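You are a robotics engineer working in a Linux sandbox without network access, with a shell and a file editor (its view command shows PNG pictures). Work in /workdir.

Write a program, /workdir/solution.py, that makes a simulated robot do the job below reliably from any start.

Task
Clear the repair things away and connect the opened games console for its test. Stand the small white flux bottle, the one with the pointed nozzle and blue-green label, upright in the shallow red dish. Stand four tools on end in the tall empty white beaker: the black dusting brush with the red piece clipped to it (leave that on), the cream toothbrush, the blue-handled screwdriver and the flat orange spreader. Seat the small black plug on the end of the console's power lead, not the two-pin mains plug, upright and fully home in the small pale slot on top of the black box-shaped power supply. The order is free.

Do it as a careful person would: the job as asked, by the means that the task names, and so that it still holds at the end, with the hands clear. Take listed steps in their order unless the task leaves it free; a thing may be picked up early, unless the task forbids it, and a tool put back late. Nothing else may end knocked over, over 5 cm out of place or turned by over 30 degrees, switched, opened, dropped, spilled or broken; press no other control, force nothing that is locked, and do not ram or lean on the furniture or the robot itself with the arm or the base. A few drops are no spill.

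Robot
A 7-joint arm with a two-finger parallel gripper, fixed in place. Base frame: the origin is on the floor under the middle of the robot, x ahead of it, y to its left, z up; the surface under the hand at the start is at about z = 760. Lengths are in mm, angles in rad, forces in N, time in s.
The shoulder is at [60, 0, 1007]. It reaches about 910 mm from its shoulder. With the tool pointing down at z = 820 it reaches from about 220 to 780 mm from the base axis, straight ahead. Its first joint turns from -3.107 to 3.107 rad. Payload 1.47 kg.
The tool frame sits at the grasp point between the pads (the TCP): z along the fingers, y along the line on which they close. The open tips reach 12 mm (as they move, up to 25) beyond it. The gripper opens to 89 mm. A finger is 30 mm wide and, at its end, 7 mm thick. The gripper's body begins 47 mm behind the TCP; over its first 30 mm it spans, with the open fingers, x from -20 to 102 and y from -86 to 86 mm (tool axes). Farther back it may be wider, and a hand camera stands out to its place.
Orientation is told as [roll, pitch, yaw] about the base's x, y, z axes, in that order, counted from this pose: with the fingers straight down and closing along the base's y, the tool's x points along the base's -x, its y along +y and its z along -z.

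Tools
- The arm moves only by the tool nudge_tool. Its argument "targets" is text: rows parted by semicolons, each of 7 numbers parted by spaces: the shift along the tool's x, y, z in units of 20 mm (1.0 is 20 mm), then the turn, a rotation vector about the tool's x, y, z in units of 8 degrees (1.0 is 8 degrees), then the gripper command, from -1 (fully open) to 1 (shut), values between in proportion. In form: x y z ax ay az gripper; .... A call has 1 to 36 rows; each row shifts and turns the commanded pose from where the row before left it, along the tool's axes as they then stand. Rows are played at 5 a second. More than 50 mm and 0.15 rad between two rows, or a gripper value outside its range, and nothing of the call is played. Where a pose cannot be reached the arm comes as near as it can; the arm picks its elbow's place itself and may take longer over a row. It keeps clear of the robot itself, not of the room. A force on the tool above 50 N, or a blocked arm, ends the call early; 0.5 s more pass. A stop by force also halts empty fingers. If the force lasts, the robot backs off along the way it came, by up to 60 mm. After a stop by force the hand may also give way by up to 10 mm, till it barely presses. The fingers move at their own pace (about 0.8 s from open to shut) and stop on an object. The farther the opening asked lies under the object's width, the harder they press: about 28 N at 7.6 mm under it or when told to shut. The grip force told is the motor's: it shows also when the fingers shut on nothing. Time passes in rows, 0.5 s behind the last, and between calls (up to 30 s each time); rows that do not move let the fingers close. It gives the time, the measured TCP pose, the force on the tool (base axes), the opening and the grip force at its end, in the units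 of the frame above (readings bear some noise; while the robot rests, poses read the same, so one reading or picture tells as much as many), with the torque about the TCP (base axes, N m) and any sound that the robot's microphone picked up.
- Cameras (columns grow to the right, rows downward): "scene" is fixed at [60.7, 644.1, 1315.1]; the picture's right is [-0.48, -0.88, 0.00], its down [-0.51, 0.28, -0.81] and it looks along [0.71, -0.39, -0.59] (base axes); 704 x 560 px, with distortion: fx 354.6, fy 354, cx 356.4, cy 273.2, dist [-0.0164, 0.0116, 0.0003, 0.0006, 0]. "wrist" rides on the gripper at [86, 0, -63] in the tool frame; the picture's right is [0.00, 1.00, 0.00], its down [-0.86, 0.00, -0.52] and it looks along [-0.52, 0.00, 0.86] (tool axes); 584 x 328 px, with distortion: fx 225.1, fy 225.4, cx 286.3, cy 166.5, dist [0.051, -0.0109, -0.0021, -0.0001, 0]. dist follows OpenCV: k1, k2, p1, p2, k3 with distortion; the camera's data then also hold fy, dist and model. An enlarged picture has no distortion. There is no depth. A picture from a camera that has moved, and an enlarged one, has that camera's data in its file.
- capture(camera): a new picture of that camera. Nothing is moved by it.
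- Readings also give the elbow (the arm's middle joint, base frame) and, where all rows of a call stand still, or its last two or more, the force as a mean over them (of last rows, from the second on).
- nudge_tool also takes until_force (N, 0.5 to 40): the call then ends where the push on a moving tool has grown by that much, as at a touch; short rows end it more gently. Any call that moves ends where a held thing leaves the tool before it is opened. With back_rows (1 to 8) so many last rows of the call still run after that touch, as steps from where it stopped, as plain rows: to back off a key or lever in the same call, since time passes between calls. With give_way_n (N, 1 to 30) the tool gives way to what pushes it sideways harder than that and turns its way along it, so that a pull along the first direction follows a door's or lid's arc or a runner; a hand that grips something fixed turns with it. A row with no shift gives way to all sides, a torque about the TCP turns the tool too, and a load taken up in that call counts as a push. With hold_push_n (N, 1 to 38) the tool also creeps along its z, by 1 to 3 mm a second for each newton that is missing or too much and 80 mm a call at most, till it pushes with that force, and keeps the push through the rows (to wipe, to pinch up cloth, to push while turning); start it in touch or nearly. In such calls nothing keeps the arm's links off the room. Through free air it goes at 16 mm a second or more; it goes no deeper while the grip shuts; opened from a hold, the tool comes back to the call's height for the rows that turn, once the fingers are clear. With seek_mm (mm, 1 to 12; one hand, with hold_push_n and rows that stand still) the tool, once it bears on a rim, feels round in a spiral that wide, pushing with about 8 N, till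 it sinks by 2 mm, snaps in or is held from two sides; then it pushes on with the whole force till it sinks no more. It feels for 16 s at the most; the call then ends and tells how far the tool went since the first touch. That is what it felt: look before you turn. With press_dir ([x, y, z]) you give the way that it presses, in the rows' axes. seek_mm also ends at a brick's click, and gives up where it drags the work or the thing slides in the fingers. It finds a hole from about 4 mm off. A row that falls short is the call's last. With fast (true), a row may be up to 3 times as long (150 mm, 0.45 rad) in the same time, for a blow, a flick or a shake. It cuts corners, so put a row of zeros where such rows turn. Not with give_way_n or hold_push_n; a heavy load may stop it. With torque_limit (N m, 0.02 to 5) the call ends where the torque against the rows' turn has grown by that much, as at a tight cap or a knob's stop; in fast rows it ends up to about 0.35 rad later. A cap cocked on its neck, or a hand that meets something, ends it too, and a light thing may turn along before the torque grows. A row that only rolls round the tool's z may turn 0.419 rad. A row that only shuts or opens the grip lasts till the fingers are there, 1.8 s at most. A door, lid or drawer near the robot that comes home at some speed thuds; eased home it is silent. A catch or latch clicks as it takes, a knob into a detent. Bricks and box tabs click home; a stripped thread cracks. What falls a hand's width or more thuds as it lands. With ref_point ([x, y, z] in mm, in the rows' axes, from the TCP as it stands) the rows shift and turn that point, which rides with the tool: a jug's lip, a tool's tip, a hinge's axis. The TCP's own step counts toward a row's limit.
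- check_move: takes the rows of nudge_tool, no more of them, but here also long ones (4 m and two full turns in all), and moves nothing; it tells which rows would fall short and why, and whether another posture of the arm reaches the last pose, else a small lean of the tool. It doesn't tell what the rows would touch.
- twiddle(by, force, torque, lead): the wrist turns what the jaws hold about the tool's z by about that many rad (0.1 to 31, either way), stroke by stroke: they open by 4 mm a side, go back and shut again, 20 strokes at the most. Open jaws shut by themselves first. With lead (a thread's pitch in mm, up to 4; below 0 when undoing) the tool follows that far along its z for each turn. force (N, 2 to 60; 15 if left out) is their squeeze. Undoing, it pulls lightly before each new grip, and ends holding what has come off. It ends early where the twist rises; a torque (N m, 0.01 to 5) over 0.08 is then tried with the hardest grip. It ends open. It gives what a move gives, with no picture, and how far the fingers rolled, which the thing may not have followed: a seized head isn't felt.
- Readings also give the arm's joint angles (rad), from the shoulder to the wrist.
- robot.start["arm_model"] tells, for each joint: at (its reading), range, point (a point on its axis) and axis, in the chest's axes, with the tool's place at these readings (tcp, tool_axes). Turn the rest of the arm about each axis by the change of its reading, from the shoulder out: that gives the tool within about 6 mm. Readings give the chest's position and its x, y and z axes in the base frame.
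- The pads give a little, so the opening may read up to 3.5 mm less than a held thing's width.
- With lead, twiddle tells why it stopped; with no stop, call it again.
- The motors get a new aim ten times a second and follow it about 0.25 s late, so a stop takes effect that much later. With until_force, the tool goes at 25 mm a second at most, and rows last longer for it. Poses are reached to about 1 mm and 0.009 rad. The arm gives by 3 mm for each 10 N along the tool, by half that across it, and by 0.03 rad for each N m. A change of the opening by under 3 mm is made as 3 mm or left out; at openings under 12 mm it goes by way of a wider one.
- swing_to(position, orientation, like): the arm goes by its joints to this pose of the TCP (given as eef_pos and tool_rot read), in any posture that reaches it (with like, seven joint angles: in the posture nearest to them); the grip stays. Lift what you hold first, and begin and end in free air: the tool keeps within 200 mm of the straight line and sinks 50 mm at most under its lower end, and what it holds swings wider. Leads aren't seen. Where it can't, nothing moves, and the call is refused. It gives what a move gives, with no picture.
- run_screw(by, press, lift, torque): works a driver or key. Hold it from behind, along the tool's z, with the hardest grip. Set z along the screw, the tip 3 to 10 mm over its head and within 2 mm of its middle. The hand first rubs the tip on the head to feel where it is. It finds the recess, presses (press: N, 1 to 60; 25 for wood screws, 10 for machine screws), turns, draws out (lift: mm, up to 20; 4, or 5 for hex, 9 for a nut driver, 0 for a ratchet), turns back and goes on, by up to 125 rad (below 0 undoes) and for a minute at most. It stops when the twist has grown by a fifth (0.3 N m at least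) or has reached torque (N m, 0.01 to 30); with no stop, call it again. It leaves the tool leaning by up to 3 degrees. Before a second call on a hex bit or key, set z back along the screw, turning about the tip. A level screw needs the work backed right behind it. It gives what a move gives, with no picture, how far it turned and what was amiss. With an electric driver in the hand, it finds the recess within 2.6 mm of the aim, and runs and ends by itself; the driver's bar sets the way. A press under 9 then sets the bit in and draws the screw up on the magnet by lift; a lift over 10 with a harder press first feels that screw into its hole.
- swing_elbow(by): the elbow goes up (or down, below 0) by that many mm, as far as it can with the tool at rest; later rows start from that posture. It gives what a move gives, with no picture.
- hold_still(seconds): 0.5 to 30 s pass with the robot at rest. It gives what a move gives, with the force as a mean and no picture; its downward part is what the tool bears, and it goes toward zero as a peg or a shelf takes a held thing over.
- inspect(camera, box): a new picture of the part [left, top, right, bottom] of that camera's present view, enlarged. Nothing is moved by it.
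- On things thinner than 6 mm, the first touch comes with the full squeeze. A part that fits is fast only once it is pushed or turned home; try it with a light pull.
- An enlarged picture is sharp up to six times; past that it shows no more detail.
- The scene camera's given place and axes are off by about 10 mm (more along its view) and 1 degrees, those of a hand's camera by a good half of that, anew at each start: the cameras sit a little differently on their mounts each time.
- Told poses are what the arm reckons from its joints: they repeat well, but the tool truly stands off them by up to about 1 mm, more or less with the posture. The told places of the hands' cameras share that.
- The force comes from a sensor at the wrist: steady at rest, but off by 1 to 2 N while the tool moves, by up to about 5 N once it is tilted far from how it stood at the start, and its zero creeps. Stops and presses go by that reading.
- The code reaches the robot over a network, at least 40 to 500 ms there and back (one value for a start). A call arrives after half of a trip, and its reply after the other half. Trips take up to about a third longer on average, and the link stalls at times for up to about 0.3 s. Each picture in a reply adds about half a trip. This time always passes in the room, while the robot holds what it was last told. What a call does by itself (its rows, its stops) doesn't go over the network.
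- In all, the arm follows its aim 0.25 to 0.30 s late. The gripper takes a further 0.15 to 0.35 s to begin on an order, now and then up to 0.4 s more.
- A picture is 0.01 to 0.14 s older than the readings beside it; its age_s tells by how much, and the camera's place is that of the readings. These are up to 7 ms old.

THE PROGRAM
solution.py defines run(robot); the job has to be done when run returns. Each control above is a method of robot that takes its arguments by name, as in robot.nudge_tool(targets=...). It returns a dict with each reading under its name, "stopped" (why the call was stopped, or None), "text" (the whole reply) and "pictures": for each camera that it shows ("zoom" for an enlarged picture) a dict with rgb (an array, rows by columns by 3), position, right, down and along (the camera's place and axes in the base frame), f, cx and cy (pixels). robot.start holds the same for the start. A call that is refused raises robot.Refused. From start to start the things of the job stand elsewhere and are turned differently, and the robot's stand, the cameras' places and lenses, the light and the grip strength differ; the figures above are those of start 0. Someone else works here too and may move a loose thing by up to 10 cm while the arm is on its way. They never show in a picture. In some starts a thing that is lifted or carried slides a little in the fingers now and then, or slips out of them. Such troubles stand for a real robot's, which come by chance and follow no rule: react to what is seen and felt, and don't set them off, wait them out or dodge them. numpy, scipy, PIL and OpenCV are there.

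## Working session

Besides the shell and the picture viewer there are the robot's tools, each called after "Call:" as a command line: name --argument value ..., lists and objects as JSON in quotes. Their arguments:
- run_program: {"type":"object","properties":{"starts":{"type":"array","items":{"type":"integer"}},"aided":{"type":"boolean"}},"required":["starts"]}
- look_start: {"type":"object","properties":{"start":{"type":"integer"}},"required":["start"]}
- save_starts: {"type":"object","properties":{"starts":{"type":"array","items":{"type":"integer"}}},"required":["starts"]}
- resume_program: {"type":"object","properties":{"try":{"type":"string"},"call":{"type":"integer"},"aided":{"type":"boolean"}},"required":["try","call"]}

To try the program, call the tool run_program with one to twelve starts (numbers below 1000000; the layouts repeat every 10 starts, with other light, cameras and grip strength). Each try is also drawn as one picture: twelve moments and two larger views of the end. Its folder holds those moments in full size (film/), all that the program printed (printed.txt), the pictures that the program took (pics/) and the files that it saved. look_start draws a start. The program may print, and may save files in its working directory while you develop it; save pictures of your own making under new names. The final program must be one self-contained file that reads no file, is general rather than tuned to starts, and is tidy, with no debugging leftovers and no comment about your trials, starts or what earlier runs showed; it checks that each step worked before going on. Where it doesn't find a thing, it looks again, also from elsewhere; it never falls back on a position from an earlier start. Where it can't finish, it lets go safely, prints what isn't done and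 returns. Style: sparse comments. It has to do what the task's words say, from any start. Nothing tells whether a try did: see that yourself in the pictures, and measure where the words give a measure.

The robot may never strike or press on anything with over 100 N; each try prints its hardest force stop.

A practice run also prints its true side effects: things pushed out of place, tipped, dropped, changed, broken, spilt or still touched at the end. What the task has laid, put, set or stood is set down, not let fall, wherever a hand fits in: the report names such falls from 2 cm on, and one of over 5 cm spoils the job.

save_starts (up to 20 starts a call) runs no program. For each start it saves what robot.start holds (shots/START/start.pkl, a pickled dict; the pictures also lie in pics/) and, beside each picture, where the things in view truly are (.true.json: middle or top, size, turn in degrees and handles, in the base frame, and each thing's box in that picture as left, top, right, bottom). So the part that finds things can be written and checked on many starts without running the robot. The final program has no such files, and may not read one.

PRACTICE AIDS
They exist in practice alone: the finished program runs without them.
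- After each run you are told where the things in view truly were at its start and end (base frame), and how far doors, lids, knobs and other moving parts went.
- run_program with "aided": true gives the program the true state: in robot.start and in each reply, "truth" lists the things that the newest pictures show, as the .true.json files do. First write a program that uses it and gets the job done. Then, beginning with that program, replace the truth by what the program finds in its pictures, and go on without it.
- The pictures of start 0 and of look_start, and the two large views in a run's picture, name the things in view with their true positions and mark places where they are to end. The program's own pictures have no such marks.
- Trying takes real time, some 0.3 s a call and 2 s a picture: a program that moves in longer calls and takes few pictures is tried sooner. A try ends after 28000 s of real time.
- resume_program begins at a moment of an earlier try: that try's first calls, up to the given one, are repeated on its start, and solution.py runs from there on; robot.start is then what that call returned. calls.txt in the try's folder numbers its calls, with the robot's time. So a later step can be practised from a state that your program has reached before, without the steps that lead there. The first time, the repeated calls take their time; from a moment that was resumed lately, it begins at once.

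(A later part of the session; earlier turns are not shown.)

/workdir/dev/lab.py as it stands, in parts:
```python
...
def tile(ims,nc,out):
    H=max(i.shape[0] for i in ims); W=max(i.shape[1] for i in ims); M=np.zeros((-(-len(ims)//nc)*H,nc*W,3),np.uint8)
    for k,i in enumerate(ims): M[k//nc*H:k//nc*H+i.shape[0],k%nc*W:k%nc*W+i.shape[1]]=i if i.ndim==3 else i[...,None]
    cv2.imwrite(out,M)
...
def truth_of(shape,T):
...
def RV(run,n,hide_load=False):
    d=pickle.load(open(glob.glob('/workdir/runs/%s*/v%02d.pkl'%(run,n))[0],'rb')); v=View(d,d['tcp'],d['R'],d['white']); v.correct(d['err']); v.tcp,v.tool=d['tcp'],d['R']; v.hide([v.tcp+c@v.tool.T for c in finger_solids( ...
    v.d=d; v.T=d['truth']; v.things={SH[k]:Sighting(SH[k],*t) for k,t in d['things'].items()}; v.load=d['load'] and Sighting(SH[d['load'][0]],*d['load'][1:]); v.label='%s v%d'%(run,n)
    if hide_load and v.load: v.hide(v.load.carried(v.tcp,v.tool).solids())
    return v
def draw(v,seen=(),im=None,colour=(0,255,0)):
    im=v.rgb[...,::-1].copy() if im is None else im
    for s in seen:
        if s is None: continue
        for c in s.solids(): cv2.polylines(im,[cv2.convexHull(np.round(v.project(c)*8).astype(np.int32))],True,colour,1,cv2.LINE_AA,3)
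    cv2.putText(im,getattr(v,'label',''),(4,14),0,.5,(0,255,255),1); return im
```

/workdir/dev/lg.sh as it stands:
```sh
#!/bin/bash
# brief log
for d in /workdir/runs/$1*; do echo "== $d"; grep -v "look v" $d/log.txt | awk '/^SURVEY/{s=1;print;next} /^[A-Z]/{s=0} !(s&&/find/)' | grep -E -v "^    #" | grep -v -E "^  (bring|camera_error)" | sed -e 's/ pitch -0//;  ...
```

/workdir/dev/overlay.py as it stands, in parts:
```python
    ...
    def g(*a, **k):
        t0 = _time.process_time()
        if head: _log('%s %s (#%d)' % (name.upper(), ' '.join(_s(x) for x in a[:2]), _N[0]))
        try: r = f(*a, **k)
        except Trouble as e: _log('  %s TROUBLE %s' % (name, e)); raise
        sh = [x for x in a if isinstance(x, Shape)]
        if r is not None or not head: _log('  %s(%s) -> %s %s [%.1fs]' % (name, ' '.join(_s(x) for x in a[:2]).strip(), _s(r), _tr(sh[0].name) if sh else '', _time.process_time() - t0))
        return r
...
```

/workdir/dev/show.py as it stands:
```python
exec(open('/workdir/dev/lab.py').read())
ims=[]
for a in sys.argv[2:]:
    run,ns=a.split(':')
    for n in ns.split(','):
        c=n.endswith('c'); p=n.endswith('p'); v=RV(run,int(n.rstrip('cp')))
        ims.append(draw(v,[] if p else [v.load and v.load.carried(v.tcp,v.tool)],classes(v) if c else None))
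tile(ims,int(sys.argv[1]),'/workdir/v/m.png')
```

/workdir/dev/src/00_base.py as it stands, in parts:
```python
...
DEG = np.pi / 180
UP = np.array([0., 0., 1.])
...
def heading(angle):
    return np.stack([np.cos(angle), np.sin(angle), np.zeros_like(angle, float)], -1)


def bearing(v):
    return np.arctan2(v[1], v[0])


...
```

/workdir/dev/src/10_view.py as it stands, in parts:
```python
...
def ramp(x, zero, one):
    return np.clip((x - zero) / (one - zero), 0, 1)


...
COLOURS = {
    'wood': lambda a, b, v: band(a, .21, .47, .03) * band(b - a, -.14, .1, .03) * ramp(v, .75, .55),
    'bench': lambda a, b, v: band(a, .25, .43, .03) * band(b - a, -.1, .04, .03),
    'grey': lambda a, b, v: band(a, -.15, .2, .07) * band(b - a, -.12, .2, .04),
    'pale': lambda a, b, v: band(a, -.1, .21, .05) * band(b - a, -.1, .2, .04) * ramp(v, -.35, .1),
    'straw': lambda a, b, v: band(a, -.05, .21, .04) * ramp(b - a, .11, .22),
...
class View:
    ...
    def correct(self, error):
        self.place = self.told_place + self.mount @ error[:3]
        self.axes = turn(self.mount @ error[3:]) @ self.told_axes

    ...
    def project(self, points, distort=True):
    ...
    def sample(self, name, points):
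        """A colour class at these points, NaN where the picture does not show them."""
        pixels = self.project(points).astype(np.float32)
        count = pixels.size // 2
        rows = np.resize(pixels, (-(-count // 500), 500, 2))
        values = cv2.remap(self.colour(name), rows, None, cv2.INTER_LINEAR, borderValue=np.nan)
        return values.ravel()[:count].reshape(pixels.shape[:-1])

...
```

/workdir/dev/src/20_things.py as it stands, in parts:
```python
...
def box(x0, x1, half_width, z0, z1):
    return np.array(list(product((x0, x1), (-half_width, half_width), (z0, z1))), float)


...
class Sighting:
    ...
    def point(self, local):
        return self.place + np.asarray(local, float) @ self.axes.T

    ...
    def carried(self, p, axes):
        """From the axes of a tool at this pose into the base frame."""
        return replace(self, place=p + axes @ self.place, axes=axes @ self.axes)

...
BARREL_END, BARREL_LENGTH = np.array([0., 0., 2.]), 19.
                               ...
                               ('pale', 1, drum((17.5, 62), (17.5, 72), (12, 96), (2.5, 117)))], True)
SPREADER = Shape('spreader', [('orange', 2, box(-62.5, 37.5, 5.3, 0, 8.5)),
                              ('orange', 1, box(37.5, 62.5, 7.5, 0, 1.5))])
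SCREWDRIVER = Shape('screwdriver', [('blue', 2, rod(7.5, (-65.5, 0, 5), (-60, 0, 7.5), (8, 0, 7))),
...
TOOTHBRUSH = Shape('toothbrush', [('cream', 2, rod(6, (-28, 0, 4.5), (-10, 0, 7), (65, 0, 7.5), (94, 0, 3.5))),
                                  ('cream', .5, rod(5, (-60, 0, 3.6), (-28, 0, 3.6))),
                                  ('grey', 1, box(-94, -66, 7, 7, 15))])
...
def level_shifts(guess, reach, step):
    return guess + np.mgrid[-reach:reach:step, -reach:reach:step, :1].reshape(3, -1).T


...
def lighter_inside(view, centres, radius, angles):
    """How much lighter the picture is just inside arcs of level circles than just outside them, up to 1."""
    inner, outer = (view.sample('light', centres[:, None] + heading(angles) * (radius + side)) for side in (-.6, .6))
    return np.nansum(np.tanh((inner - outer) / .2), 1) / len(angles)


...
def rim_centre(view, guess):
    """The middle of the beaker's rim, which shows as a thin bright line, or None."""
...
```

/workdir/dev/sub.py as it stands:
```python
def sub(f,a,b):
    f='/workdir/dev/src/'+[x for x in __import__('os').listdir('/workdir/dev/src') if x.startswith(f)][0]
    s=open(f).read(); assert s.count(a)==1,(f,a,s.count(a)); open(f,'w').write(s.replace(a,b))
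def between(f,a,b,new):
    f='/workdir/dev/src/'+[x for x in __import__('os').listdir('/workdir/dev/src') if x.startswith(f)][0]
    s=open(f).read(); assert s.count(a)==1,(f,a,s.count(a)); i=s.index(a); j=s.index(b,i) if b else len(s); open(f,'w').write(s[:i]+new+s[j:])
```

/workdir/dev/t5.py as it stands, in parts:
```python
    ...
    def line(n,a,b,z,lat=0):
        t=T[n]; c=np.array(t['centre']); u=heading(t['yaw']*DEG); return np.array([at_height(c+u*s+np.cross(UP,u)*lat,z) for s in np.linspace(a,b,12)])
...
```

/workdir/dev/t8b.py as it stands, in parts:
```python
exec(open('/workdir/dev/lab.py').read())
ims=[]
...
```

```bash
cd /workdir; dev/lg.sh 018_start40 150 | sed 's/ q\[.*//' | sed -n 3,14p; grep -h "find(spreader \[\]\|find(spreader \[7" runs/018_start4[01]/log.txt | cut -c1-140;  dev/lg.sh 018_start41 150 | sed 's/ q\[.*//' | sed -n 3,16p; python3 dev/show.py 2 018_start40:8p,8c,9p,9c 018_start41:8p,8c
```

```text
STAND_TOOL spreader (#21)
 brush_side() -> 8.63937979737193 
PICK spreader (#21)
 chose opt [323.5 396.6 789.8] z[ 0.7 -0.1 -0.71] cost 0.2 grip(-50, 0, 1.5) (45, 0, 0)
 find(spreader [v8]) -> spreader@[379.5 388.5 760. ] yaw 175 sc 0.50 TRUE [378, 388, 764] yaw -8.0 tilt 0 z [760, 769]
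 chose opt [436.1 382.6 789.8] z[-0.68 0.18 -0.71] cost 0.6 grip(-50, 0, 1.5) (45, -10, 0)
 find(spreader [v9]) -> spreader@[379.9 388.4 760. ] yaw -7 sc 0.87 TRUE [378, 388, 764] yaw -8.0 tilt 0 z [760, 769]
 chose opt [323.3 395.8 789.8] z[ 0.7 -0.09 -0.71] cost 0.4 grip(-50, 0, 1.5) (45, 0, 0)
 find(spreader [v10]) -> spreader@[380.2 387.1 760. ] yaw 172 sc 0.54 TRUE [378, 388, 764] yaw -8.0 tilt 0 z [760, 769]
 chose opt [436.7 379.3 789.8] z[-0.7 0.1 -0.71] cost 0.4 grip(-50, 0, 1.5) (45, 0, 0)
 find(spreader [v11]) -> spreader@[379.9 388.4 760. ] yaw -8 sc 0.85 TRUE [378, 388, 764] yaw -8.0 tilt 0 z [760, 769]
 chose opt [323.4 396.2 789.8] z[ 0.7 -0.1 -0.71] cost 0.4 grip(-50, 0, 1.5) (45, 0, 0)
  find(spreader [7]) -> spreader@[380.  388.7 760. ] yaw -8 pitch -0 sc 0.60 TRUE [378.0, 388.0, 764.0] yaw -8.0 tilt 0 z [760.0, 769.0] [0.
  find(spreader [7]) -> spreader@[378.6 389.7 760. ] yaw 174 pitch -0 sc 0.55 TRUE [378.0, 388.0, 764.0] yaw -8.0 tilt 0 z [760.0, 769.0] [0
  find(spreader [7]) -> spreader@[379.4 389.  760. ] yaw -9 pitch -0 sc 0.67 TRUE [378.0, 388.0, 764.0] yaw -8.0 tilt 0 z [760.0, 769.0] [0.
  find(spreader [7]) -> spreader@[379.8 389.  760. ] yaw -7 pitch -0 sc 0.62 TRUE [378.0, 388.0, 764.0] yaw -8.0 tilt 0 z [760.0, 769.0] [0.
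  find(spreader [7]) -> spreader@[ 390.9 -137.3  760. ] yaw 19 pitch -0 sc 0.55 TRUE [394.0, -136.0, 764.0] yaw 18.0 tilt 0 z [760.0, 769.0]
  find(spreader [7]) -> spreader@[ 390.6 -138.6  760. ] yaw 18 pitch -0 sc 0.53 TRUE [394.0, -136.0, 764.0] yaw 18.0 tilt 0 z [760.0, 769.0]
  find(spreader [7]) -> None TRUE [394.0, -136.0, 764.0] yaw 18.0 tilt 0 z [760.0, 769.0] [0.4s]
  find(spreader [7]) -> spreader@[ 390.6 -137.1  760. ] yaw 19 pitch -0 sc 0.51 TRUE [394.0, -136.0, 764.0] yaw 18.0 tilt 0 z [760.0, 769.0]
  find(spreader [7]) -> spreader@[ 390.8 -138.6  760. ] yaw 18 pitch -0 sc 0.59 TRUE [394.0, -136.0, 764.0] yaw 18.0 tilt 0 z [760.0, 769.0]
  find(spreader [7]) -> None TRUE [394.0, -136.0, 764.0] yaw 18.0 tilt 0 z [760.0, 769.0] [0.5s]
  find(spreader [7]) -> spreader@[ 390.9 -137.5  760. ] yaw 19 pitch -0 sc 0.49 TRUE [394.0, -136.0, 764.0] yaw 18.0 tilt 0 z [760.0, 769.0]
  find(spreader [7]) -> spreader@[ 391.9 -138.3  760. ] yaw 19 pitch -0 sc 0.55 TRUE [394.0, -136.0, 764.0] yaw 18.0 tilt 0 z [760.0, 769.0]
STAND_TOOL spreader (#22)
 brush_side() -> 4.1887902047863905 
PICK spreader (#22)
 chose opt [ 337.4 -157. 789.8] z[ 0.62 0.34 -0.71] cost 0.4 grip(-50, 0, 1.5) (45, 10, 0)
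 find(spreader [v8]) -> None TRUE [394, -136, 764] yaw 18.0 tilt 0 z [760, 769]
 find(spreader [v9]) -> spreader@[ 391. -135.8 760. ] yaw -159 sc 0.57 TRUE [394, -136, 764] yaw 18.0 tilt 0 z [760, 769]
 chose opt [ 443.9 -114.6 789.8] z[-0.61 -0.36 -0.71] cost 0.8 grip(-50, 0, 1.5) (45, 10, 0)
 find(spreader [v10]) -> spreader@[ 393.4 -137.3 760. ] yaw 18 sc 0.80 TRUE [394, -136, 764] yaw 18.0 tilt 0 z [760, 769]
 chose opt [ 339.1 -154.7 789.8] z[ 0.67 0.22 -0.71] cost 0.5 grip(-50, 0, 1.5) (45, 0, 0)
 find(spreader [v11]) -> None TRUE [394, -136, 764] yaw 18.0 tilt 0 z [760, 769]
 find(spreader [v12]) -> None TRUE [394, -136, 764] yaw 18.0 tilt 0 z [760, 769]
 pick TROUBLE the spreader is not where it was
 stand_tool TROUBLE the spreader is not where it was
FREE_HAND (#53)
```

View /workdir/v/m.png

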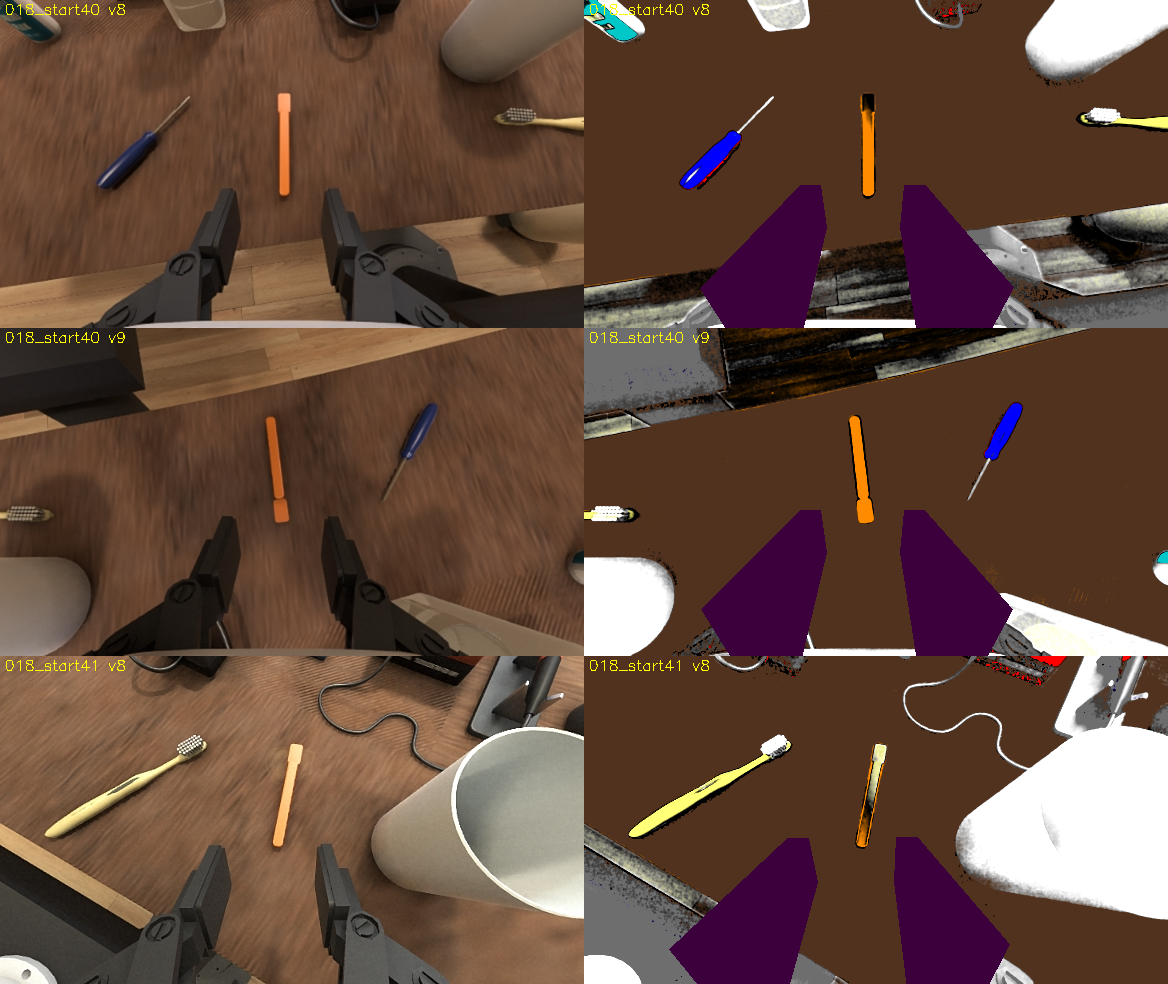

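```bash
cd /workdir; cat > dev/t10.py <<'EOF'
exec(open('/workdir/dev/lab.py').read())
import matplotlib; matplotlib.use('Agg'); import matplotlib.pyplot as plt
rows={'s':[],'t':[],'w':[]}
for d in sorted(glob.glob('/workdir/runs/01[78]*')):
    run=os.path.basename(d)
    for n in range(1,10):
        v=RV(run,n); T=RV(run,8).T
        if n<8: v.correct(RV(run,8).d['err'])
        if n==9 and v.d['gap']<30: continue
        for k,sh,P in (('s',SPREADER,[(x,0,8.5) for x in range(-55,35,15)]+[(50,0,1.5)]),('t',TOOTHBRUSH,[(x,0,11) for x in range(20,80,10)]),('w',SPREADER,[(x,y,0) for x in (-40,0,40) for y in (-22,22)])):
            try: t=truth_of(sh,T)
            except KeyError: continue
            for px in v.project(t.point(P)):
                c,r=np.round(px).astype(int)
                if 2<r<325 and 2<c<581 and v.clear[r,c]: rows[k].append([*v.tone[:,r,c],v.rgb[r,c,0],np.linalg.norm(t.place-v.place)])
f,ax=plt.subplots(1,3,figsize=(15,5))
for k,col in (('w','brown'),('t','y'),('s','r')):
    R=np.array(rows[k]); ax[0].scatter(R[:,0],R[:,1],4,col); ax[1].scatter(R[:,0],R[:,2],4,col); ax[2].scatter(R[:,0],R[:,3],4,col)
for a,l in zip(ax,('b','v','red')): a.set_xlabel('a'); a.set_ylabel(l); a.grid()
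plt.tight_layout(); plt.savefig('/workdir/v/m.png',dpi=80)
EOF
python3 dev/t10.py
```

```text
Traceback (most recent call last):
  File "/workdir/dev/t10.py", line 2, in <module>
    import matplotlib; matplotlib.use('Agg'); import matplotlib.pyplot as plt
    ^^^^^^^^^^^^^^^^^
ModuleNotFoundError: No module named 'matplotlib'
```

View /workdir/v/m.png

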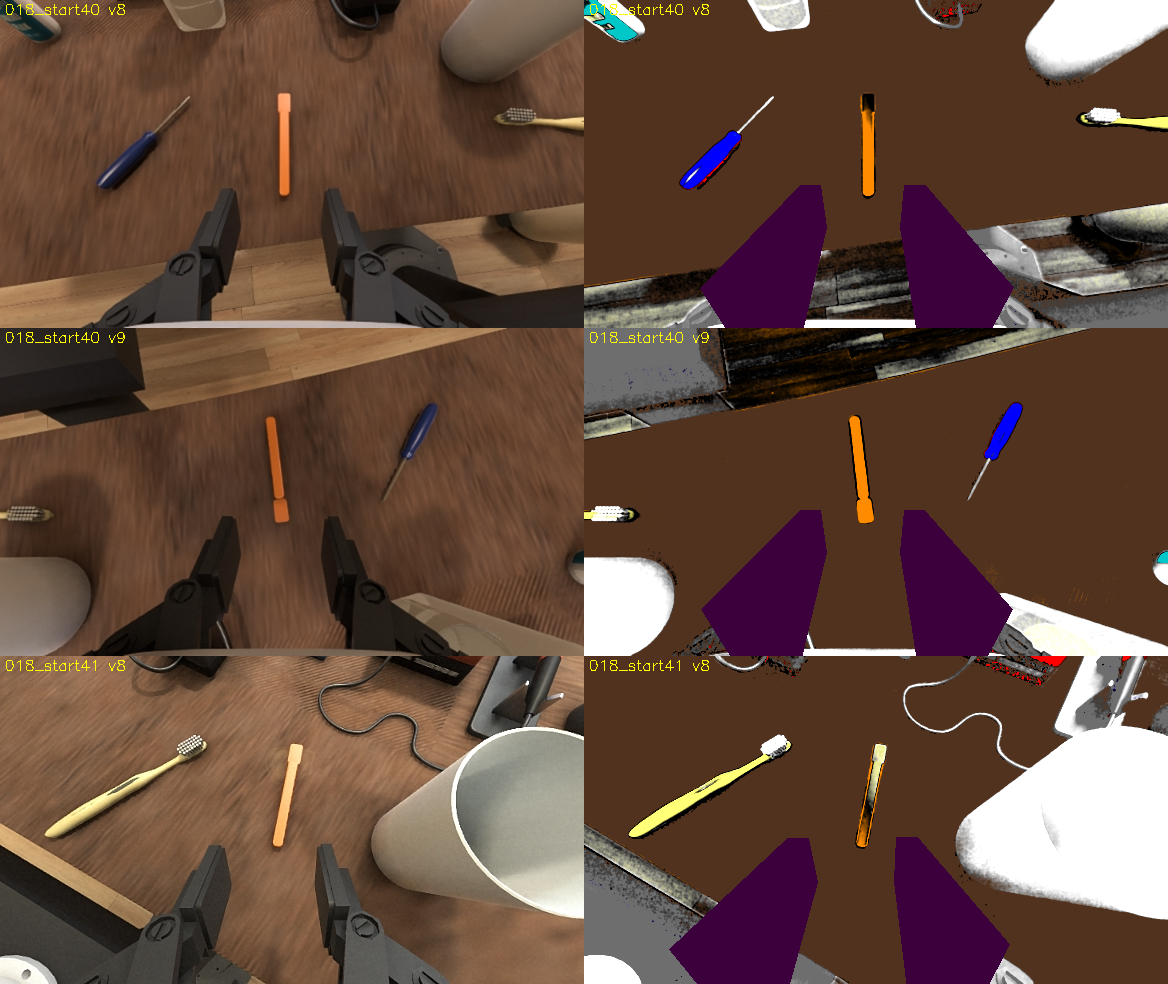

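```bash
cd /workdir; cat >> dev/lab.py <<'EOF'
def scatter(sets,xr,yr,label='',S=380):
    im=np.full((S,S,3),255,np.uint8); px=lambda x,y:(int((x-xr[0])/(xr[1]-xr[0])*S),int(S-(y-yr[0])/(yr[1]-yr[0])*S))
    for x in np.arange(xr[0],xr[1],xr[2]): cv2.line(im,px(x,yr[0]),px(x,yr[1]),(225,225,225)); cv2.putText(im,'%.3g'%round(x,3),px(x,yr[0]),0,.35,(0,0,0))
    for y in np.arange(yr[0],yr[1],yr[2]): cv2.line(im,px(xr[0],y),px(xr[1],y),(225,225,225)); cv2.putText(im,'%.3g'%round(y,3),px(xr[0],y),0,.35,(0,0,0))
    for X,Y,c in sets:
        for x,y in zip(X,Y): cv2.circle(im,px(x,y),1,c,-1)
    cv2.putText(im,label,(40,14),0,.5,(0,0,0)); return im
EOF
python3 - <<'EOF'
s=open('/workdir/dev/t10.py').read()
s=s.replace("import matplotlib; matplotlib.use('Agg'); import matplotlib.pyplot as plt\n","")
s=s[:s.index('f,ax=')]+"""C={'w':(30,60,110),'t':(0,170,0),'s':(0,0,255)}; R={k:np.array(r) for k,r in rows.items()}
tile([scatter([(R[k][:,0],R[k][:,j],C[k]) for k in C],(-.1,.9,.1),yr,l) for j,yr,l in ((1,(0,1.2,.1),'b/a'),(2,(-.6,1.4,.2),'v/a'),(3,(60,270,20),'red/a'))],3,'/workdir/v/m.png')
"""
open('/workdir/dev/t10.py','w').write(s)
EOF
python3 dev/t10.py
```

```text
(no output)
```

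View /workdir/v/m.png

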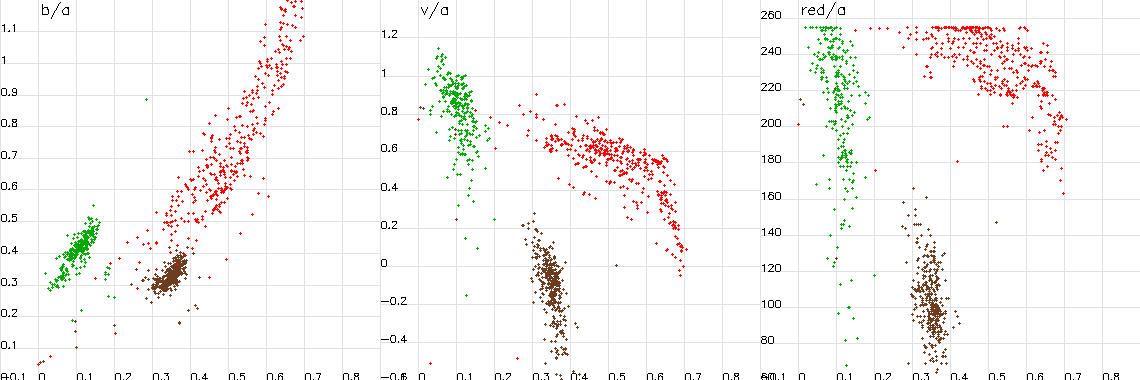

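```bash
cd /workdir; python3 - <<'EOF'
exec(open('/workdir/dev/sub.py').read())
sub('10',"""    'red':""","""    'sheen': lambda a, b, v: ramp(a - .45 * b, -.06, -.01) * ramp(b, .2, .3) * ramp(b - a, -.15, 0) * ramp(v, .35, .55),
    'glossy orange': lambda *tone: np.maximum(COLOURS['orange'](*tone), COLOURS['sheen'](*tone)),
    'red':""")
sub('20',"""[('orange', 2, box(-62.5, 37.5, 5.3, 0, 8.5)),
                              ('orange', 1,""","""[('glossy orange', 2, box(-62.5, 37.5, 5.3, 0, 8.5)),
                              ('glossy orange', 1,""")
EOF
awk '/^SEAT_PLUG/{n++} n==1' runs/018_start43/log.txt | sed -n '8,52p' | sed 's/stopped in row//; s/: the force.*//; s/  */ /g' | cut -c1-130; python3 dev/show.py 2 018_start43:25p,26p,28p,29p 018_start44:25p,26p
```

```text
 #111 t170 nudge [569.6 255.9 974.3] F[-0.6 -0.3 -0.2] gap 32.4
 #112 t172 swing [626.7 268.2 942.9] F[ 0. -0.2 0. ] gap 32.4
 #113 t174 swing [684.3 280.6 910.9] F[ 0.2 -0.3 0. ] gap 32.4
 chose opt [684.2 280.6 791. ] z[ 0. 0. -1.] cost 2.7 grip(24, 0, 6) (0, -10, 0) q[0.4 0.9 0. 0.9 0. 1.4 2.2] of 12 no. 0
 look v24
 find(plug [v24]) -> plug@[686.5 273.1 760. ] yaw 89 pitch -0 sc 0.68 TRUE [688.0, 277.0, 771.0] yaw -89.0 tilt 11 z [759.0, 783.0
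 #116 t175 nudge [683.9 283.1 857.5] F[-0.1 0. 0.3] gap 32.4
 #117 t178 nudge!3.5 [683.8 281.5 804.1] F[-0.4 0. 0.3] gap 32.4
 #118 t180 nudge!2.5 [684.3 281.5 790.9] F[-0.3 -0.3 0.1] gap 32.4
 #119 t182 nudge [684.3 281.4 791. ] F[-0.1 -0.1 0.3] gap 11.1
 close_on(opt [684.1 282.4 791. ] z[ 0. 0. -1.] cost 0.2 grip(24, 0, 6) (0, -10, 0) qNone) -> True [0.0s]
 #120 t183 nudge [683.2 281.8 852.3] F[-0.2 -0.1 -1.2] gap 11.1
 #121 t185 nudge [622.4 271.5 849.4] F[ 5.8 0.5 -1.4] gap 10.8
 look v25
 HAND v25 plug true-est (thing axes) [ 0.3 -0.4 -7.5] tilt true 4 est 1
 ring_centre(v25 [619. 254.9 808. ]) -> [618.5 256.9 808. ] [0.0s]
 barrel_centre(v25 [622.7 263.2 820.5]) -> [621.3 257. 820.5] [0.0s]
 #123 t186 nudge [619.9 270.6 846.2] F[ 6.1 0.4 -1.1] gap 10.8
 #124 t188 nudge!3 [620.1 270.8 839.6] F[ 4.4 -0.1 -0.6] gap 10.8 STOP 8
 #125 t191 nudge!20 [621.2 271.5 837.7] F[ 2.6 0.1 -0.6] gap 10.8 STOP 10
 #126 t193 nudge!2.5 [621.3 271.2 843.5] F[ 3.5 0.3 -0.7] gap 10.8
 push_plug([619.8 271.2 836.9]) -> False [0.0s]
 #127 t194 nudge [621.9 271.1 849.9] F[ 4.1 0.5 -0.9] gap 10.8
 #128 t195 nudge [620.9 277.9 849.1] F[ 5.2 -0.1 -1.1] gap 10.8
 look v26
 HAND v26 plug true-est (thing axes) [-0.2 -0.1 -7.2] tilt true 1 est 0
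 ring_centre(v26 [619. 254.9 808. ]) -> [618.5 257.2 808. ] [0.0s]
 barrel_centre(v26 [619.6 263.5 820.2]) -> [615.8 262.8 820.2] [0.0s]
 #130 t196 nudge [622.2 273.6 844.9] F[ 2.9 0. -0.4] gap 10.8
 #131 t199 nudge!3 [622.4 272.5 837.3] F[2.1 0.1 0.1] gap 10.8 STOP 8
 #132 t201 nudge!20 [622.9 273. 837.2] F[ 1.9 -0.2 1.2] gap 10.8 STOP 8
 #133 t203 nudge!2.5 [622.9 273.3 843.6] F[ 3.9 0.3 -0.4] gap 10.8
 push_plug([623.6 272.3 836.9]) -> False [0.0s]
 #134 t204 nudge [623.2 273.3 849.5] F[ 4.3 0.2 -0.8] gap 10.8
 #135 t205 nudge [623.1 278.4 848.2] F[ 3.4 -0.1 -0.5] gap 10.8
 look v27
 HAND v27 plug true-est (thing axes) [ 0.3 -0.9 -6.3] tilt true 1 est 0
 ring_centre(v27 [619. 254.9 808. ]) -> [618.5 257.3 808. ] [0.0s]
 barrel_centre(v27 [618. 263.2 819.3]) -> [619. 264.2 819.3] [0.0s]
 #137 t206 nudge [623.3 273.6 845.8] F[ 3.3 0. -0.6] gap 10.8
 #138 t209 nudge!3 [622.8 273.2 837.2] F[3.2 0.3 0. ] gap 10.8 STOP 9
 #139 t211 nudge!20 [623. 272.9 837.1] F[ 3.3 0.3 -0.3] gap 10.8 STOP 8
 #140 t213 nudge!2.5 [623. 272.9 842.7] F[ 4. 0.2 -0.7] gap 10.8
 push_plug([622.7 273. 836.9]) -> False [0.0s]
 #141 t214 nudge [623.4 273.3 849.4] F[ 4.5 0.5 -1.1] gap 10.8
```

View /workdir/v/m.png

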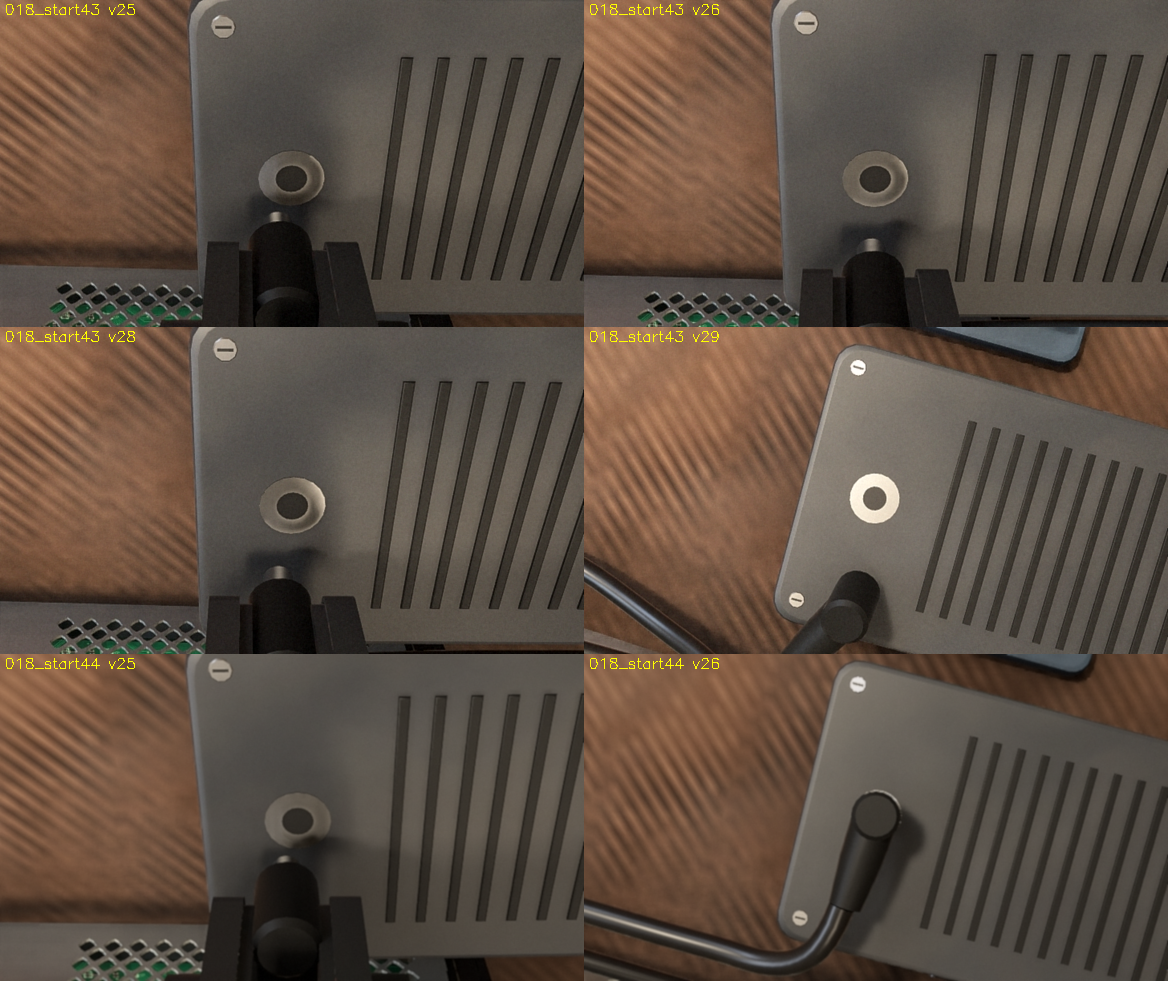

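```bash
cd /workdir; cat > dev/t11.py <<'EOF'
exec(open('/workdir/dev/lab.py').read())
import re
ims=[]
for d in sorted(glob.glob('/workdir/runs/01[678]*')+glob.glob('/workdir/runs/019*')):
    run=os.path.basename(d); L=open(d+'/log.txt').read().split('\n')
    for i,l in enumerate(L):
        m=re.search(r'HAND v(\d+) plug.*tilt true (\S+)',l)
        if not m: continue
        v=RV(run,int(m[1])); g=lambda s:np.array(re.search(r'-> \[(.*?)\]',s)[1].split(),float) if '-> [' in s else np.full(3,np.nan)
        ring,bar=g(L[i+1]),g(L[i+2]); push=next(x for x in L[i:] if 'push_plug' in x); seat=np.array(re.search(r'\[(.*?)\]',push)[1].split(),float)
        touch=[np.array(re.search(r'\[(.*?)\]',x)[1].split(),float) for x in L[i:i+9] if 'nudge!3 ' in x or 'nudge!20' in x]
        P=v.T['console lead plug']; sock=np.array(v.T['console power supply']['centre'])+[61.5,0,24]; t=P['tilt']*DEG
        foot=np.array(P['centre'])+[0,-8.1*np.cos(t)+9.5*np.sin(t),-8.1*np.sin(t)-9.5*np.cos(t)]
        print(run[2:],m[1],'tilt',P['tilt'],'yaw',P['yaw'],'foot-tcp',(foot-v.tcp).round(1),'ring err',(ring-sock)[:2],'bar err',(bar-foot).round(1),'miss',(foot-v.tcp+touch[0]-sock).round(1),'dz %.1f'%(touch[1][2]-touch[0][2]),'True' in push)
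        c=v.project(foot); ims.append(draw(v,[],cv2.resize(cv2.getRectSubPix((255*(v.rgb[...,::-1]/255.)**.6).astype(np.uint8),(150,190),tuple(map(float,c))),(195,247))))
tile(ims,6,'/workdir/v/m.png')
EOF
python3 dev/t11.py | sed 's/  */ /g'
```

```text
7_start32 57 tilt 6 yaw -95.0 foot-tcp [ 0. -12.9 -29.1] ring err [-2.8 1.8] bar err [-1.3 0.1 1.5] miss [-1.5 0.9 2.2] dz -3.2 True
7_start35 25 tilt 7 yaw -94.0 foot-tcp [ 0.5 -13.5 -30.3] ring err [-1.9 1.3] bar err [-1.2 1. 1.1] miss [-0.8 0.4 2.3] dz -2.6 True
7_start38 118 tilt 7 yaw -93.0 foot-tcp [ -0.2 -10.5 -30.4] ring err [-3. 0.8] bar err [-1.4 -0.9 1.4] miss [-1.3 2.1 2.1] dz -3.0 True
8_start40 59 tilt 7 yaw -93.0 foot-tcp [ 0.9 -11.7 -31.2] ring err [-1.4 0.4] bar err [-1. -0.5 0.9] miss [-0.4 0.5 2.4] dz -2.4 True
8_start41 54 tilt 4 yaw -90.0 foot-tcp [ 0.2 -10.1 -30.2] ring err [-2.4 -0.4] bar err [-3.8 -3.2 1.3] miss [0.8 3.1 0.4] dz -0.7 False
8_start41 55 tilt 1 yaw -93.0 foot-tcp [ 1.1 -10.8 -29.6] ring err [-2.4 0. ] bar err [-7. -5.7 0.7] miss [4.9 6. 0.1] dz -0.2 False
8_start41 56 tilt 1 yaw -93.0 foot-tcp [ 0.9 -10.4 -29.1] ring err [-2.4 0. ] bar err [-5.2 -4.6 0.2] miss [3.9 6.4 0.6] dz 0.1 False
8_start41 57 tilt 1 yaw -93.0 foot-tcp [ -0.1 -9.9 -30.3] ring err [-2.5 -0.2] bar err [-5.4 -4.9 1.4] miss [ 3.5 3.9 -0.7] dz -0.1 True
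8_start42 36 tilt 6 yaw -93.0 foot-tcp [ 0.1 -11.8 -31. ] ring err [-1.1 -0.4] bar err [-0.5 -1.4 2.2] miss [-0.9 0.6 1.1] dz -2.3 True
8_start43 25 tilt 4 yaw -94.0 foot-tcp [ 0.6 -9.9 -30.4] ring err [-3. 1.9] bar err [-1.7 -4.6 1.5] miss [-0.8 5.9 1.2] dz -1.9 False
8_start43 26 tilt 1 yaw -94.0 foot-tcp [ 0.1 -10.8 -29.7] ring err [-3. 2.2] bar err [-5.2 -4.3 0.8] miss [ 1. 6.7 -0.4] dz -0.1 False
8_start43 27 tilt 1 yaw -94.0 foot-tcp [ 0.9 -10.3 -28.8] ring err [-3. 2.3] bar err [-5. -3.9 -0.1] miss [2.2 7.9 0.4] dz -0.1 False
8_start43 28 tilt 1 yaw -94.0 foot-tcp [ 0.5 -10.7 -28.7] ring err [-3.1 2.1] bar err [-5.5 -4.3 -0.2] miss [1.8 5.3 0.4] dz -0.3 True
8_start44 25 tilt 7 yaw -90.0 foot-tcp [ -0.5 -12.4 -31.2] ring err [-1.3 0.6] bar err [ 0.1 -0.5 2. ] miss [-0.5 0.6 1.9] dz -2.7 True
8_start45 39 tilt 4 yaw -92.0 foot-tcp [ 1.5 -16.3 -29.5] ring err [-2.2 1.9] bar err [-1.1 1.8 0.7] miss [-1. 0.6 1.6] dz -1.8 True
8_start46 25 tilt 6 yaw -94.0 foot-tcp [ 1.3 -11.4 -29.6] ring err [-2.6 0.9] bar err [-1.6 -0.2 0.5] miss [-0.5 1. 2.3] dz -2.2 True
8_start47 38 tilt 5 yaw -94.0 foot-tcp [ 0.6 -10.9 -31.3] ring err [-2.1 0.9] bar err [-0.8 -0.8 1.9] miss [-0.9 1.6 2.7] dz -3.4 True
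8_start48 27 tilt 7 yaw -94.0 foot-tcp [ 0.8 -9.3 -31.6] ring err [-2.4 -0.9] bar err [-2. -2.8 2.1] miss [-0.4 1.5 2. ] dz -3.3 True
8_start49 57 tilt 5 yaw -94.0 foot-tcp [ 1.2 -10.7 -31. ] ring err [-3. 0.5] bar err [-2.3 -0.4 1.1] miss [-0.5 0.9 2.5] dz -2.4 True
```

View /workdir/v/m.png

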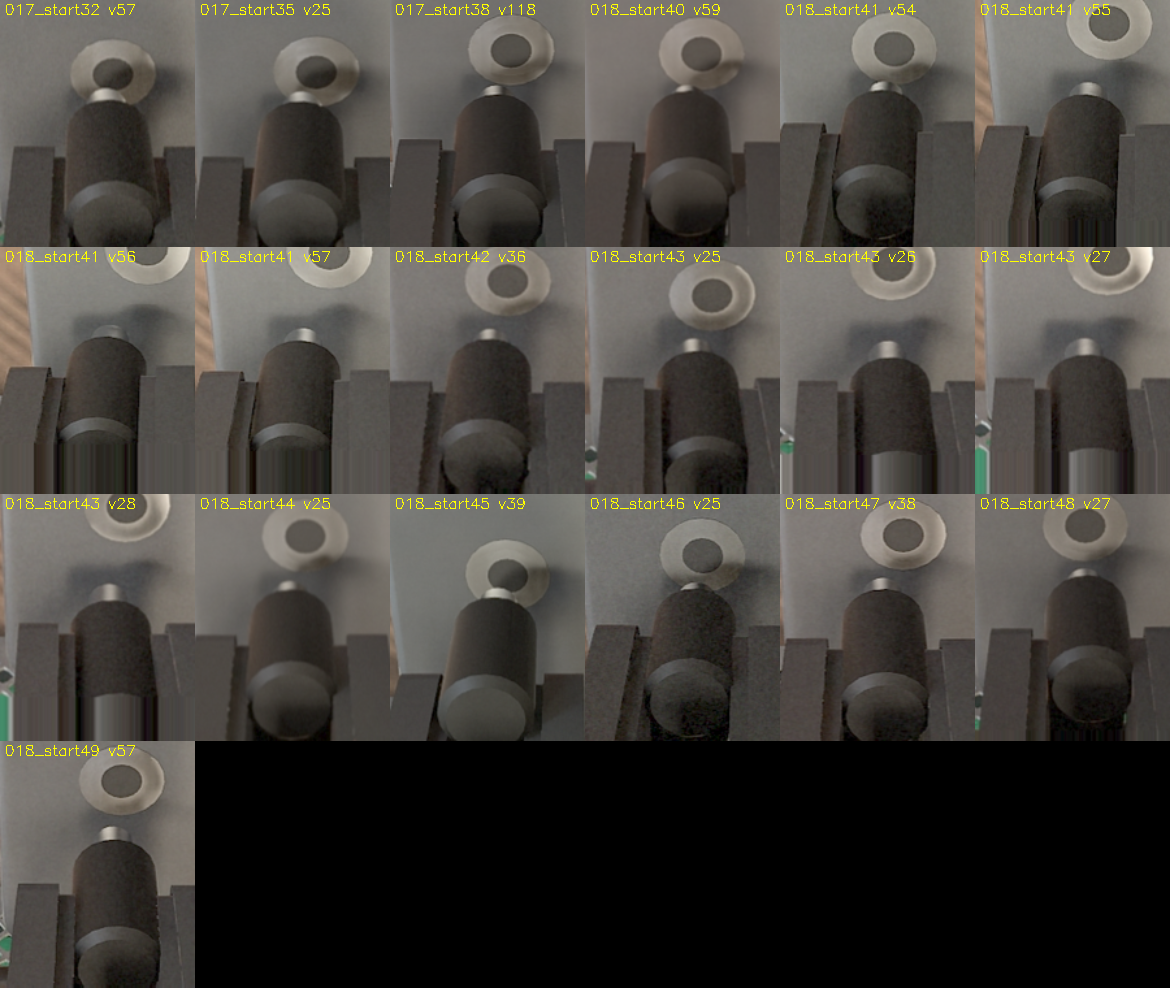

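```bash
cd /workdir; grep -h -c "HEARD.*snap" runs/018*/log.txt | tr '\n' ' '; grep -h "HEARD" runs/018*/log.txt | sed 's/.*\(nudge[!.0-9]*\|swing\).*HEARD/\1/' | sort | uniq -c
python3 - <<'EOF'
exec(open('/workdir/dev/sub.py').read())
between('20',"def lighter_inside(","def rim_centre(",'''def arcs(view, centres, radii, angles):
    """The picture's brightness along level arcs, by radius, centre and angle."""
    return np.array([view.sample('light', centres[:, None] + heading(angles) * radius) for radius in radii])


def ring_centre(view, guess, reach):
    """The middle of the socket's pale ring, or None."""
    centres = level_shifts(guess, reach, .3)
    hole, inner, outer, top = arcs(view, centres, (2.3, 3.5, 5.4, 6.6), np.arange(0, 360, 10) * DEG)
    edges = [np.nansum(np.tanh(step / .2), 1) / 36 for step in (outer - top, inner - hole)]
    return peak(centres, np.abs(edges[0]) + edges[1], 1.2)


def barrel_centre(view, guess, ahead):
    """The middle of an end of the plug's dark barrel, from its edge on the side `ahead`, or None."""
    centres = level_shifts(guess, 9, .3)
    centres = centres[np.abs((centres - guess) @ np.cross(UP, ahead)) < 4]
    light = arcs(view, centres, (2, 3.4, 4.8, 6), bearing(ahead) + np.arange(-65, 66, 5) * DEG)
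    return peak(centres, np.nan_to_num(np.tanh((light[3] - light[:3].max(0)) / .7)).mean(1), .2)


''')
EOF
cat > dev/t12.py <<'EOF'
exec(open('/workdir/dev/lab.py').read())
import re
_pk=peak
def peak(c,s,l): global last; last=s.max(); return _pk(c,s,l)
for d in sorted(glob.glob('/workdir/runs/01[6789]*')+glob.glob('/workdir/runs/02*')):
    run=os.path.basename(d); L=open(d+'/log.txt').read().split('\n')
    for i,l in enumerate(L):
        m=re.search(r'HAND v(\d+) plug.*tilt true (\S+)',l)
        if m:
            v=RV(run,int(m[1])); P=v.T['console lead plug']; sock=np.array(v.T['console power supply']['centre'])+[61.5,0,24]; t=P['tilt']*DEG
            foot=np.array(P['centre'])+[0,-8.1*np.cos(t)+9.5*np.sin(t),-8.1*np.sin(t)-9.5*np.cos(t)]
            r=ring_centre(v,sock,7); rs=last; b=barrel_centre(v,v.load.carried(v.tcp,v.tool).point(BARREL_END),np.array([0,-1.,0]))
            print(run[2:],m[1],'ring %.2f bar %.2f'%(rs,last),None if b is None else ((b-foot)-(r-sock))[:2].round(1))
        m=re.search(r'barrel_centre\(v(\d+) \[(.*?)\]\)',l)
        if m and ' 827. ' in m[2]:
            v=RV(run,int(m[1])); g=np.array(m[2].split(),float); b=barrel_centre(v,g,np.array([0,-1.,0])); print('        top %.2f'%last,None if b is None else (b-g)[:2].round(1))
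EOF
python3 dev/t12.py
```

```text
1 0 1 0 1 1 1 1 1 1       2 nudge thud
      8 nudge!20 snap
7_start32 57 ring 1.83 bar 0.74 [ 1.2 -1.3]
        top 0.68 [-1.8  2. ]
7_start35 25 ring 1.86 bar 0.82 [ 0.7 -0.5]
        top 0.72 [0.1 1.2]
7_start38 118 ring 1.84 bar 0.71 [ 1.8 -1.3]
        top 0.67 [-0.9  2.2]
8_start40 59 ring 1.79 bar 0.79 [ 0.6 -0.8]
        top 0.64 [-0.1  1.3]
8_start41 54 ring 1.81 bar 0.66 [ 1.2 -0.6]
8_start41 55 ring 1.94 bar 0.67 [0.4 0. ]
8_start41 56 ring 1.93 bar 0.67 [ 0.6 -0.6]
8_start41 57 ring 1.94 bar 0.65 [ 1.2 -0.7]
        top 0.33 [-1.5  5. ]
8_start42 36 ring 1.90 bar 0.84 [ 0.5 -1.1]
        top 0.73 [1.4 1.8]
8_start43 25 ring 1.91 bar 0.61 [ 0.9 -0.9]
8_start43 26 ring 1.90 bar 0.61 [1.3 0.3]
8_start43 27 ring 1.92 bar 0.58 [0.8 0.4]
8_start43 28 ring 1.91 bar 0.62 [0.9 0.5]
        top 0.34 [0.1 4.7]
8_start44 25 ring 1.81 bar 0.79 [ 1.4 -1.2]
        top 0.66 [0.6 1.3]
8_start45 39 ring 1.72 bar 0.91 [ 1.1 -0.1]
        top 0.69 [-0.1  2.9]
8_start46 25 ring 1.87 bar 0.65 [ 0.6 -0.7]
        top 0.60 [0.2 1.4]
8_start47 38 ring 1.94 bar 0.83 [ 1.1 -1.7]
        top 0.72 [-0.5  2.4]
8_start48 27 ring 1.88 bar 0.83 [ 0.6 -2. ]
        top 0.57 [0.2 1.5]
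8_start49 57 ring 1.90 bar 0.89 [ 0.7 -0.6]
        top 0.73 [0.4 1.6]
```

```bash
cd /workdir; for s in 42 47 49; do grep -B6 -A3 "pick TROUBLE.*slipped" runs/018_start$s/log.txt | grep -v "look v" | sed 's/  */ /g; s/ q\[.*//; s/opt.*cost//' | cut -c1-150; awk '/slipped/{p=1} p&&/find\((screwdriver|spreader) \[7/{print; n++} n==2{exit}' runs/018_start$s/log.txt | cut -c1-150; grep -n "nudge" runs/018_start$s/calls.txt | head -0; done; grep -i -h "left\|leaves" runs/018_start42/printed.txt | head -3; ls runs/018_start42 | head -8; sed -n 60,64p runs/018_start42/calls.txt | cut -c1-200
```

```text
 #58 t103 nudge!2.5 [382.3 592.6 794.1] F[0.2 0.3 0.2] gap 48.5
 #59 t105 nudge [383.1 592.8 796.5] F[0.3 0.2 3.7] gap 12.4
 find(screwdriver [v14]) -> None TRUE [372.0, 607.0, 768.0] yaw 116.0 tilt 7 z [759.0, 776.0] [0.0s]
 close_on( 0.9 grip(-25, 0, 1.5) (10, 10, 10) qNone) -> True [0.1s]
 #61 t106 nudge [389.3 590.5 846.5] F[0. 0.5 0.5] gap 0.0 STOP stopped in row 3: the held thing left the tool; the commande
 pick TROUBLE the screwdriver slipped out of the fingers
 stand_tool TROUBLE the screwdriver slipped out of the fingers
FREE_HAND (#61)
 #62 t111 nudge!8 [396. 588.7 945.4] F[0. 0.7 0.7] gap 0.0
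  find(screwdriver [7]) -> screwdriver@[372.2 602.1 760. ] yaw 119 pitch -0 sc 0.87 TRUE [370.0, 605.0, 767.0] yaw 119.0 tilt 0 z [760.0, 775.0] [0.4s
 #59 t115 nudge!2.5 [389.2 627. 789.3] F[ 0. -0.1 0.1] gap 47.9
 #60 t117 nudge [388.8 628.1 792. ] F[-0.4 0.3 3. ] gap 15.8
 find(screwdriver [v14]) -> None TRUE [369.0, 595.0, 768.0] yaw -121.0 tilt 15 z [759.0, 778.0] [0.0s]
 close_on( 0.0 grip(-25, 0, 1.5) (10, 0, 0) qNone) -> True [0.1s]
 #62 t120 nudge [384.2 619.9 889.4] F[-0.1 0.1 1. ] gap 0.0 STOP stopped in row 5: the held thing left the tool; the commande
 pick TROUBLE the screwdriver slipped out of the fingers
 stand_tool TROUBLE the screwdriver slipped out of the fingers
FREE_HAND (#62)
 #63 t125 nudge!8 [381.2 615.5 989.3] F[-0.1 0.1 0. ] gap 0.0
  find(screwdriver [7]) -> screwdriver@[358.2 601.7 760. ] yaw -127 pitch -0 sc 0.90 TRUE [357.0, 599.0, 767.0] yaw -127.0 tilt 120 z [756.0, 779.0] [
 #31 t56 nudge!2.5 [296.6 316.6 789.9] F[-0.7 0.9 0. ] gap 48.0
 #32 t58 nudge [297. 316.7 790.1] F[-0.7 1. 0. ] gap 10.9
 find(spreader [v9]) -> spreader@[311.2 387. 760. ] yaw 79 pitch -0 sc 0.52 TRUE [308.0, 372.0, 765.0] yaw 79.0 tilt 0 z [760.0, 769.0] [0.1s]
 close_on( 0.0 grip(-50, 0, 1.5) (45, 0, 0) qNone) -> True [0.1s]
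 #34 t60 nudge [290.7 284.3 869.5] F[-0.6 1.3 -0.4] gap 0.0 STOP stopped in row 4: the held thing left the tool; the commande
 pick TROUBLE the spreader slipped out of the fingers
 stand_tool TROUBLE the spreader slipped out of the fingers
FREE_HAND (#34)
 #35 t65 nudge!8 [286.7 263.7 960.2] F[-0.4 0.9 -0.3] gap 0.0
  find(spreader [7]) -> spreader@[302.4 352.1 760. ] yaw 78 pitch -0 sc 0.62 TRUE [304.0, 354.0, 764.0] yaw 78.0 tilt 0 z [760.0, 769.0] [0.5s]
  find(screwdriver [7]) -> screwdriver@[420.5 493.2 760. ] yaw 132 pitch -0 sc 0.74 TRUE [419.0, 496.0, 767.0] yaw 132.0 tilt 0 z [760.0, 775.0] [0.4s
calls.txt
film
film.png
log.txt
pics
printed.txt
solution.py
start.pkl
60 104.9 s capture
61 106.2 s nudge_tool
62 111.0 s nudge_tool
63 113.2 s nudge_tool
64 115.4 s swing_to
```

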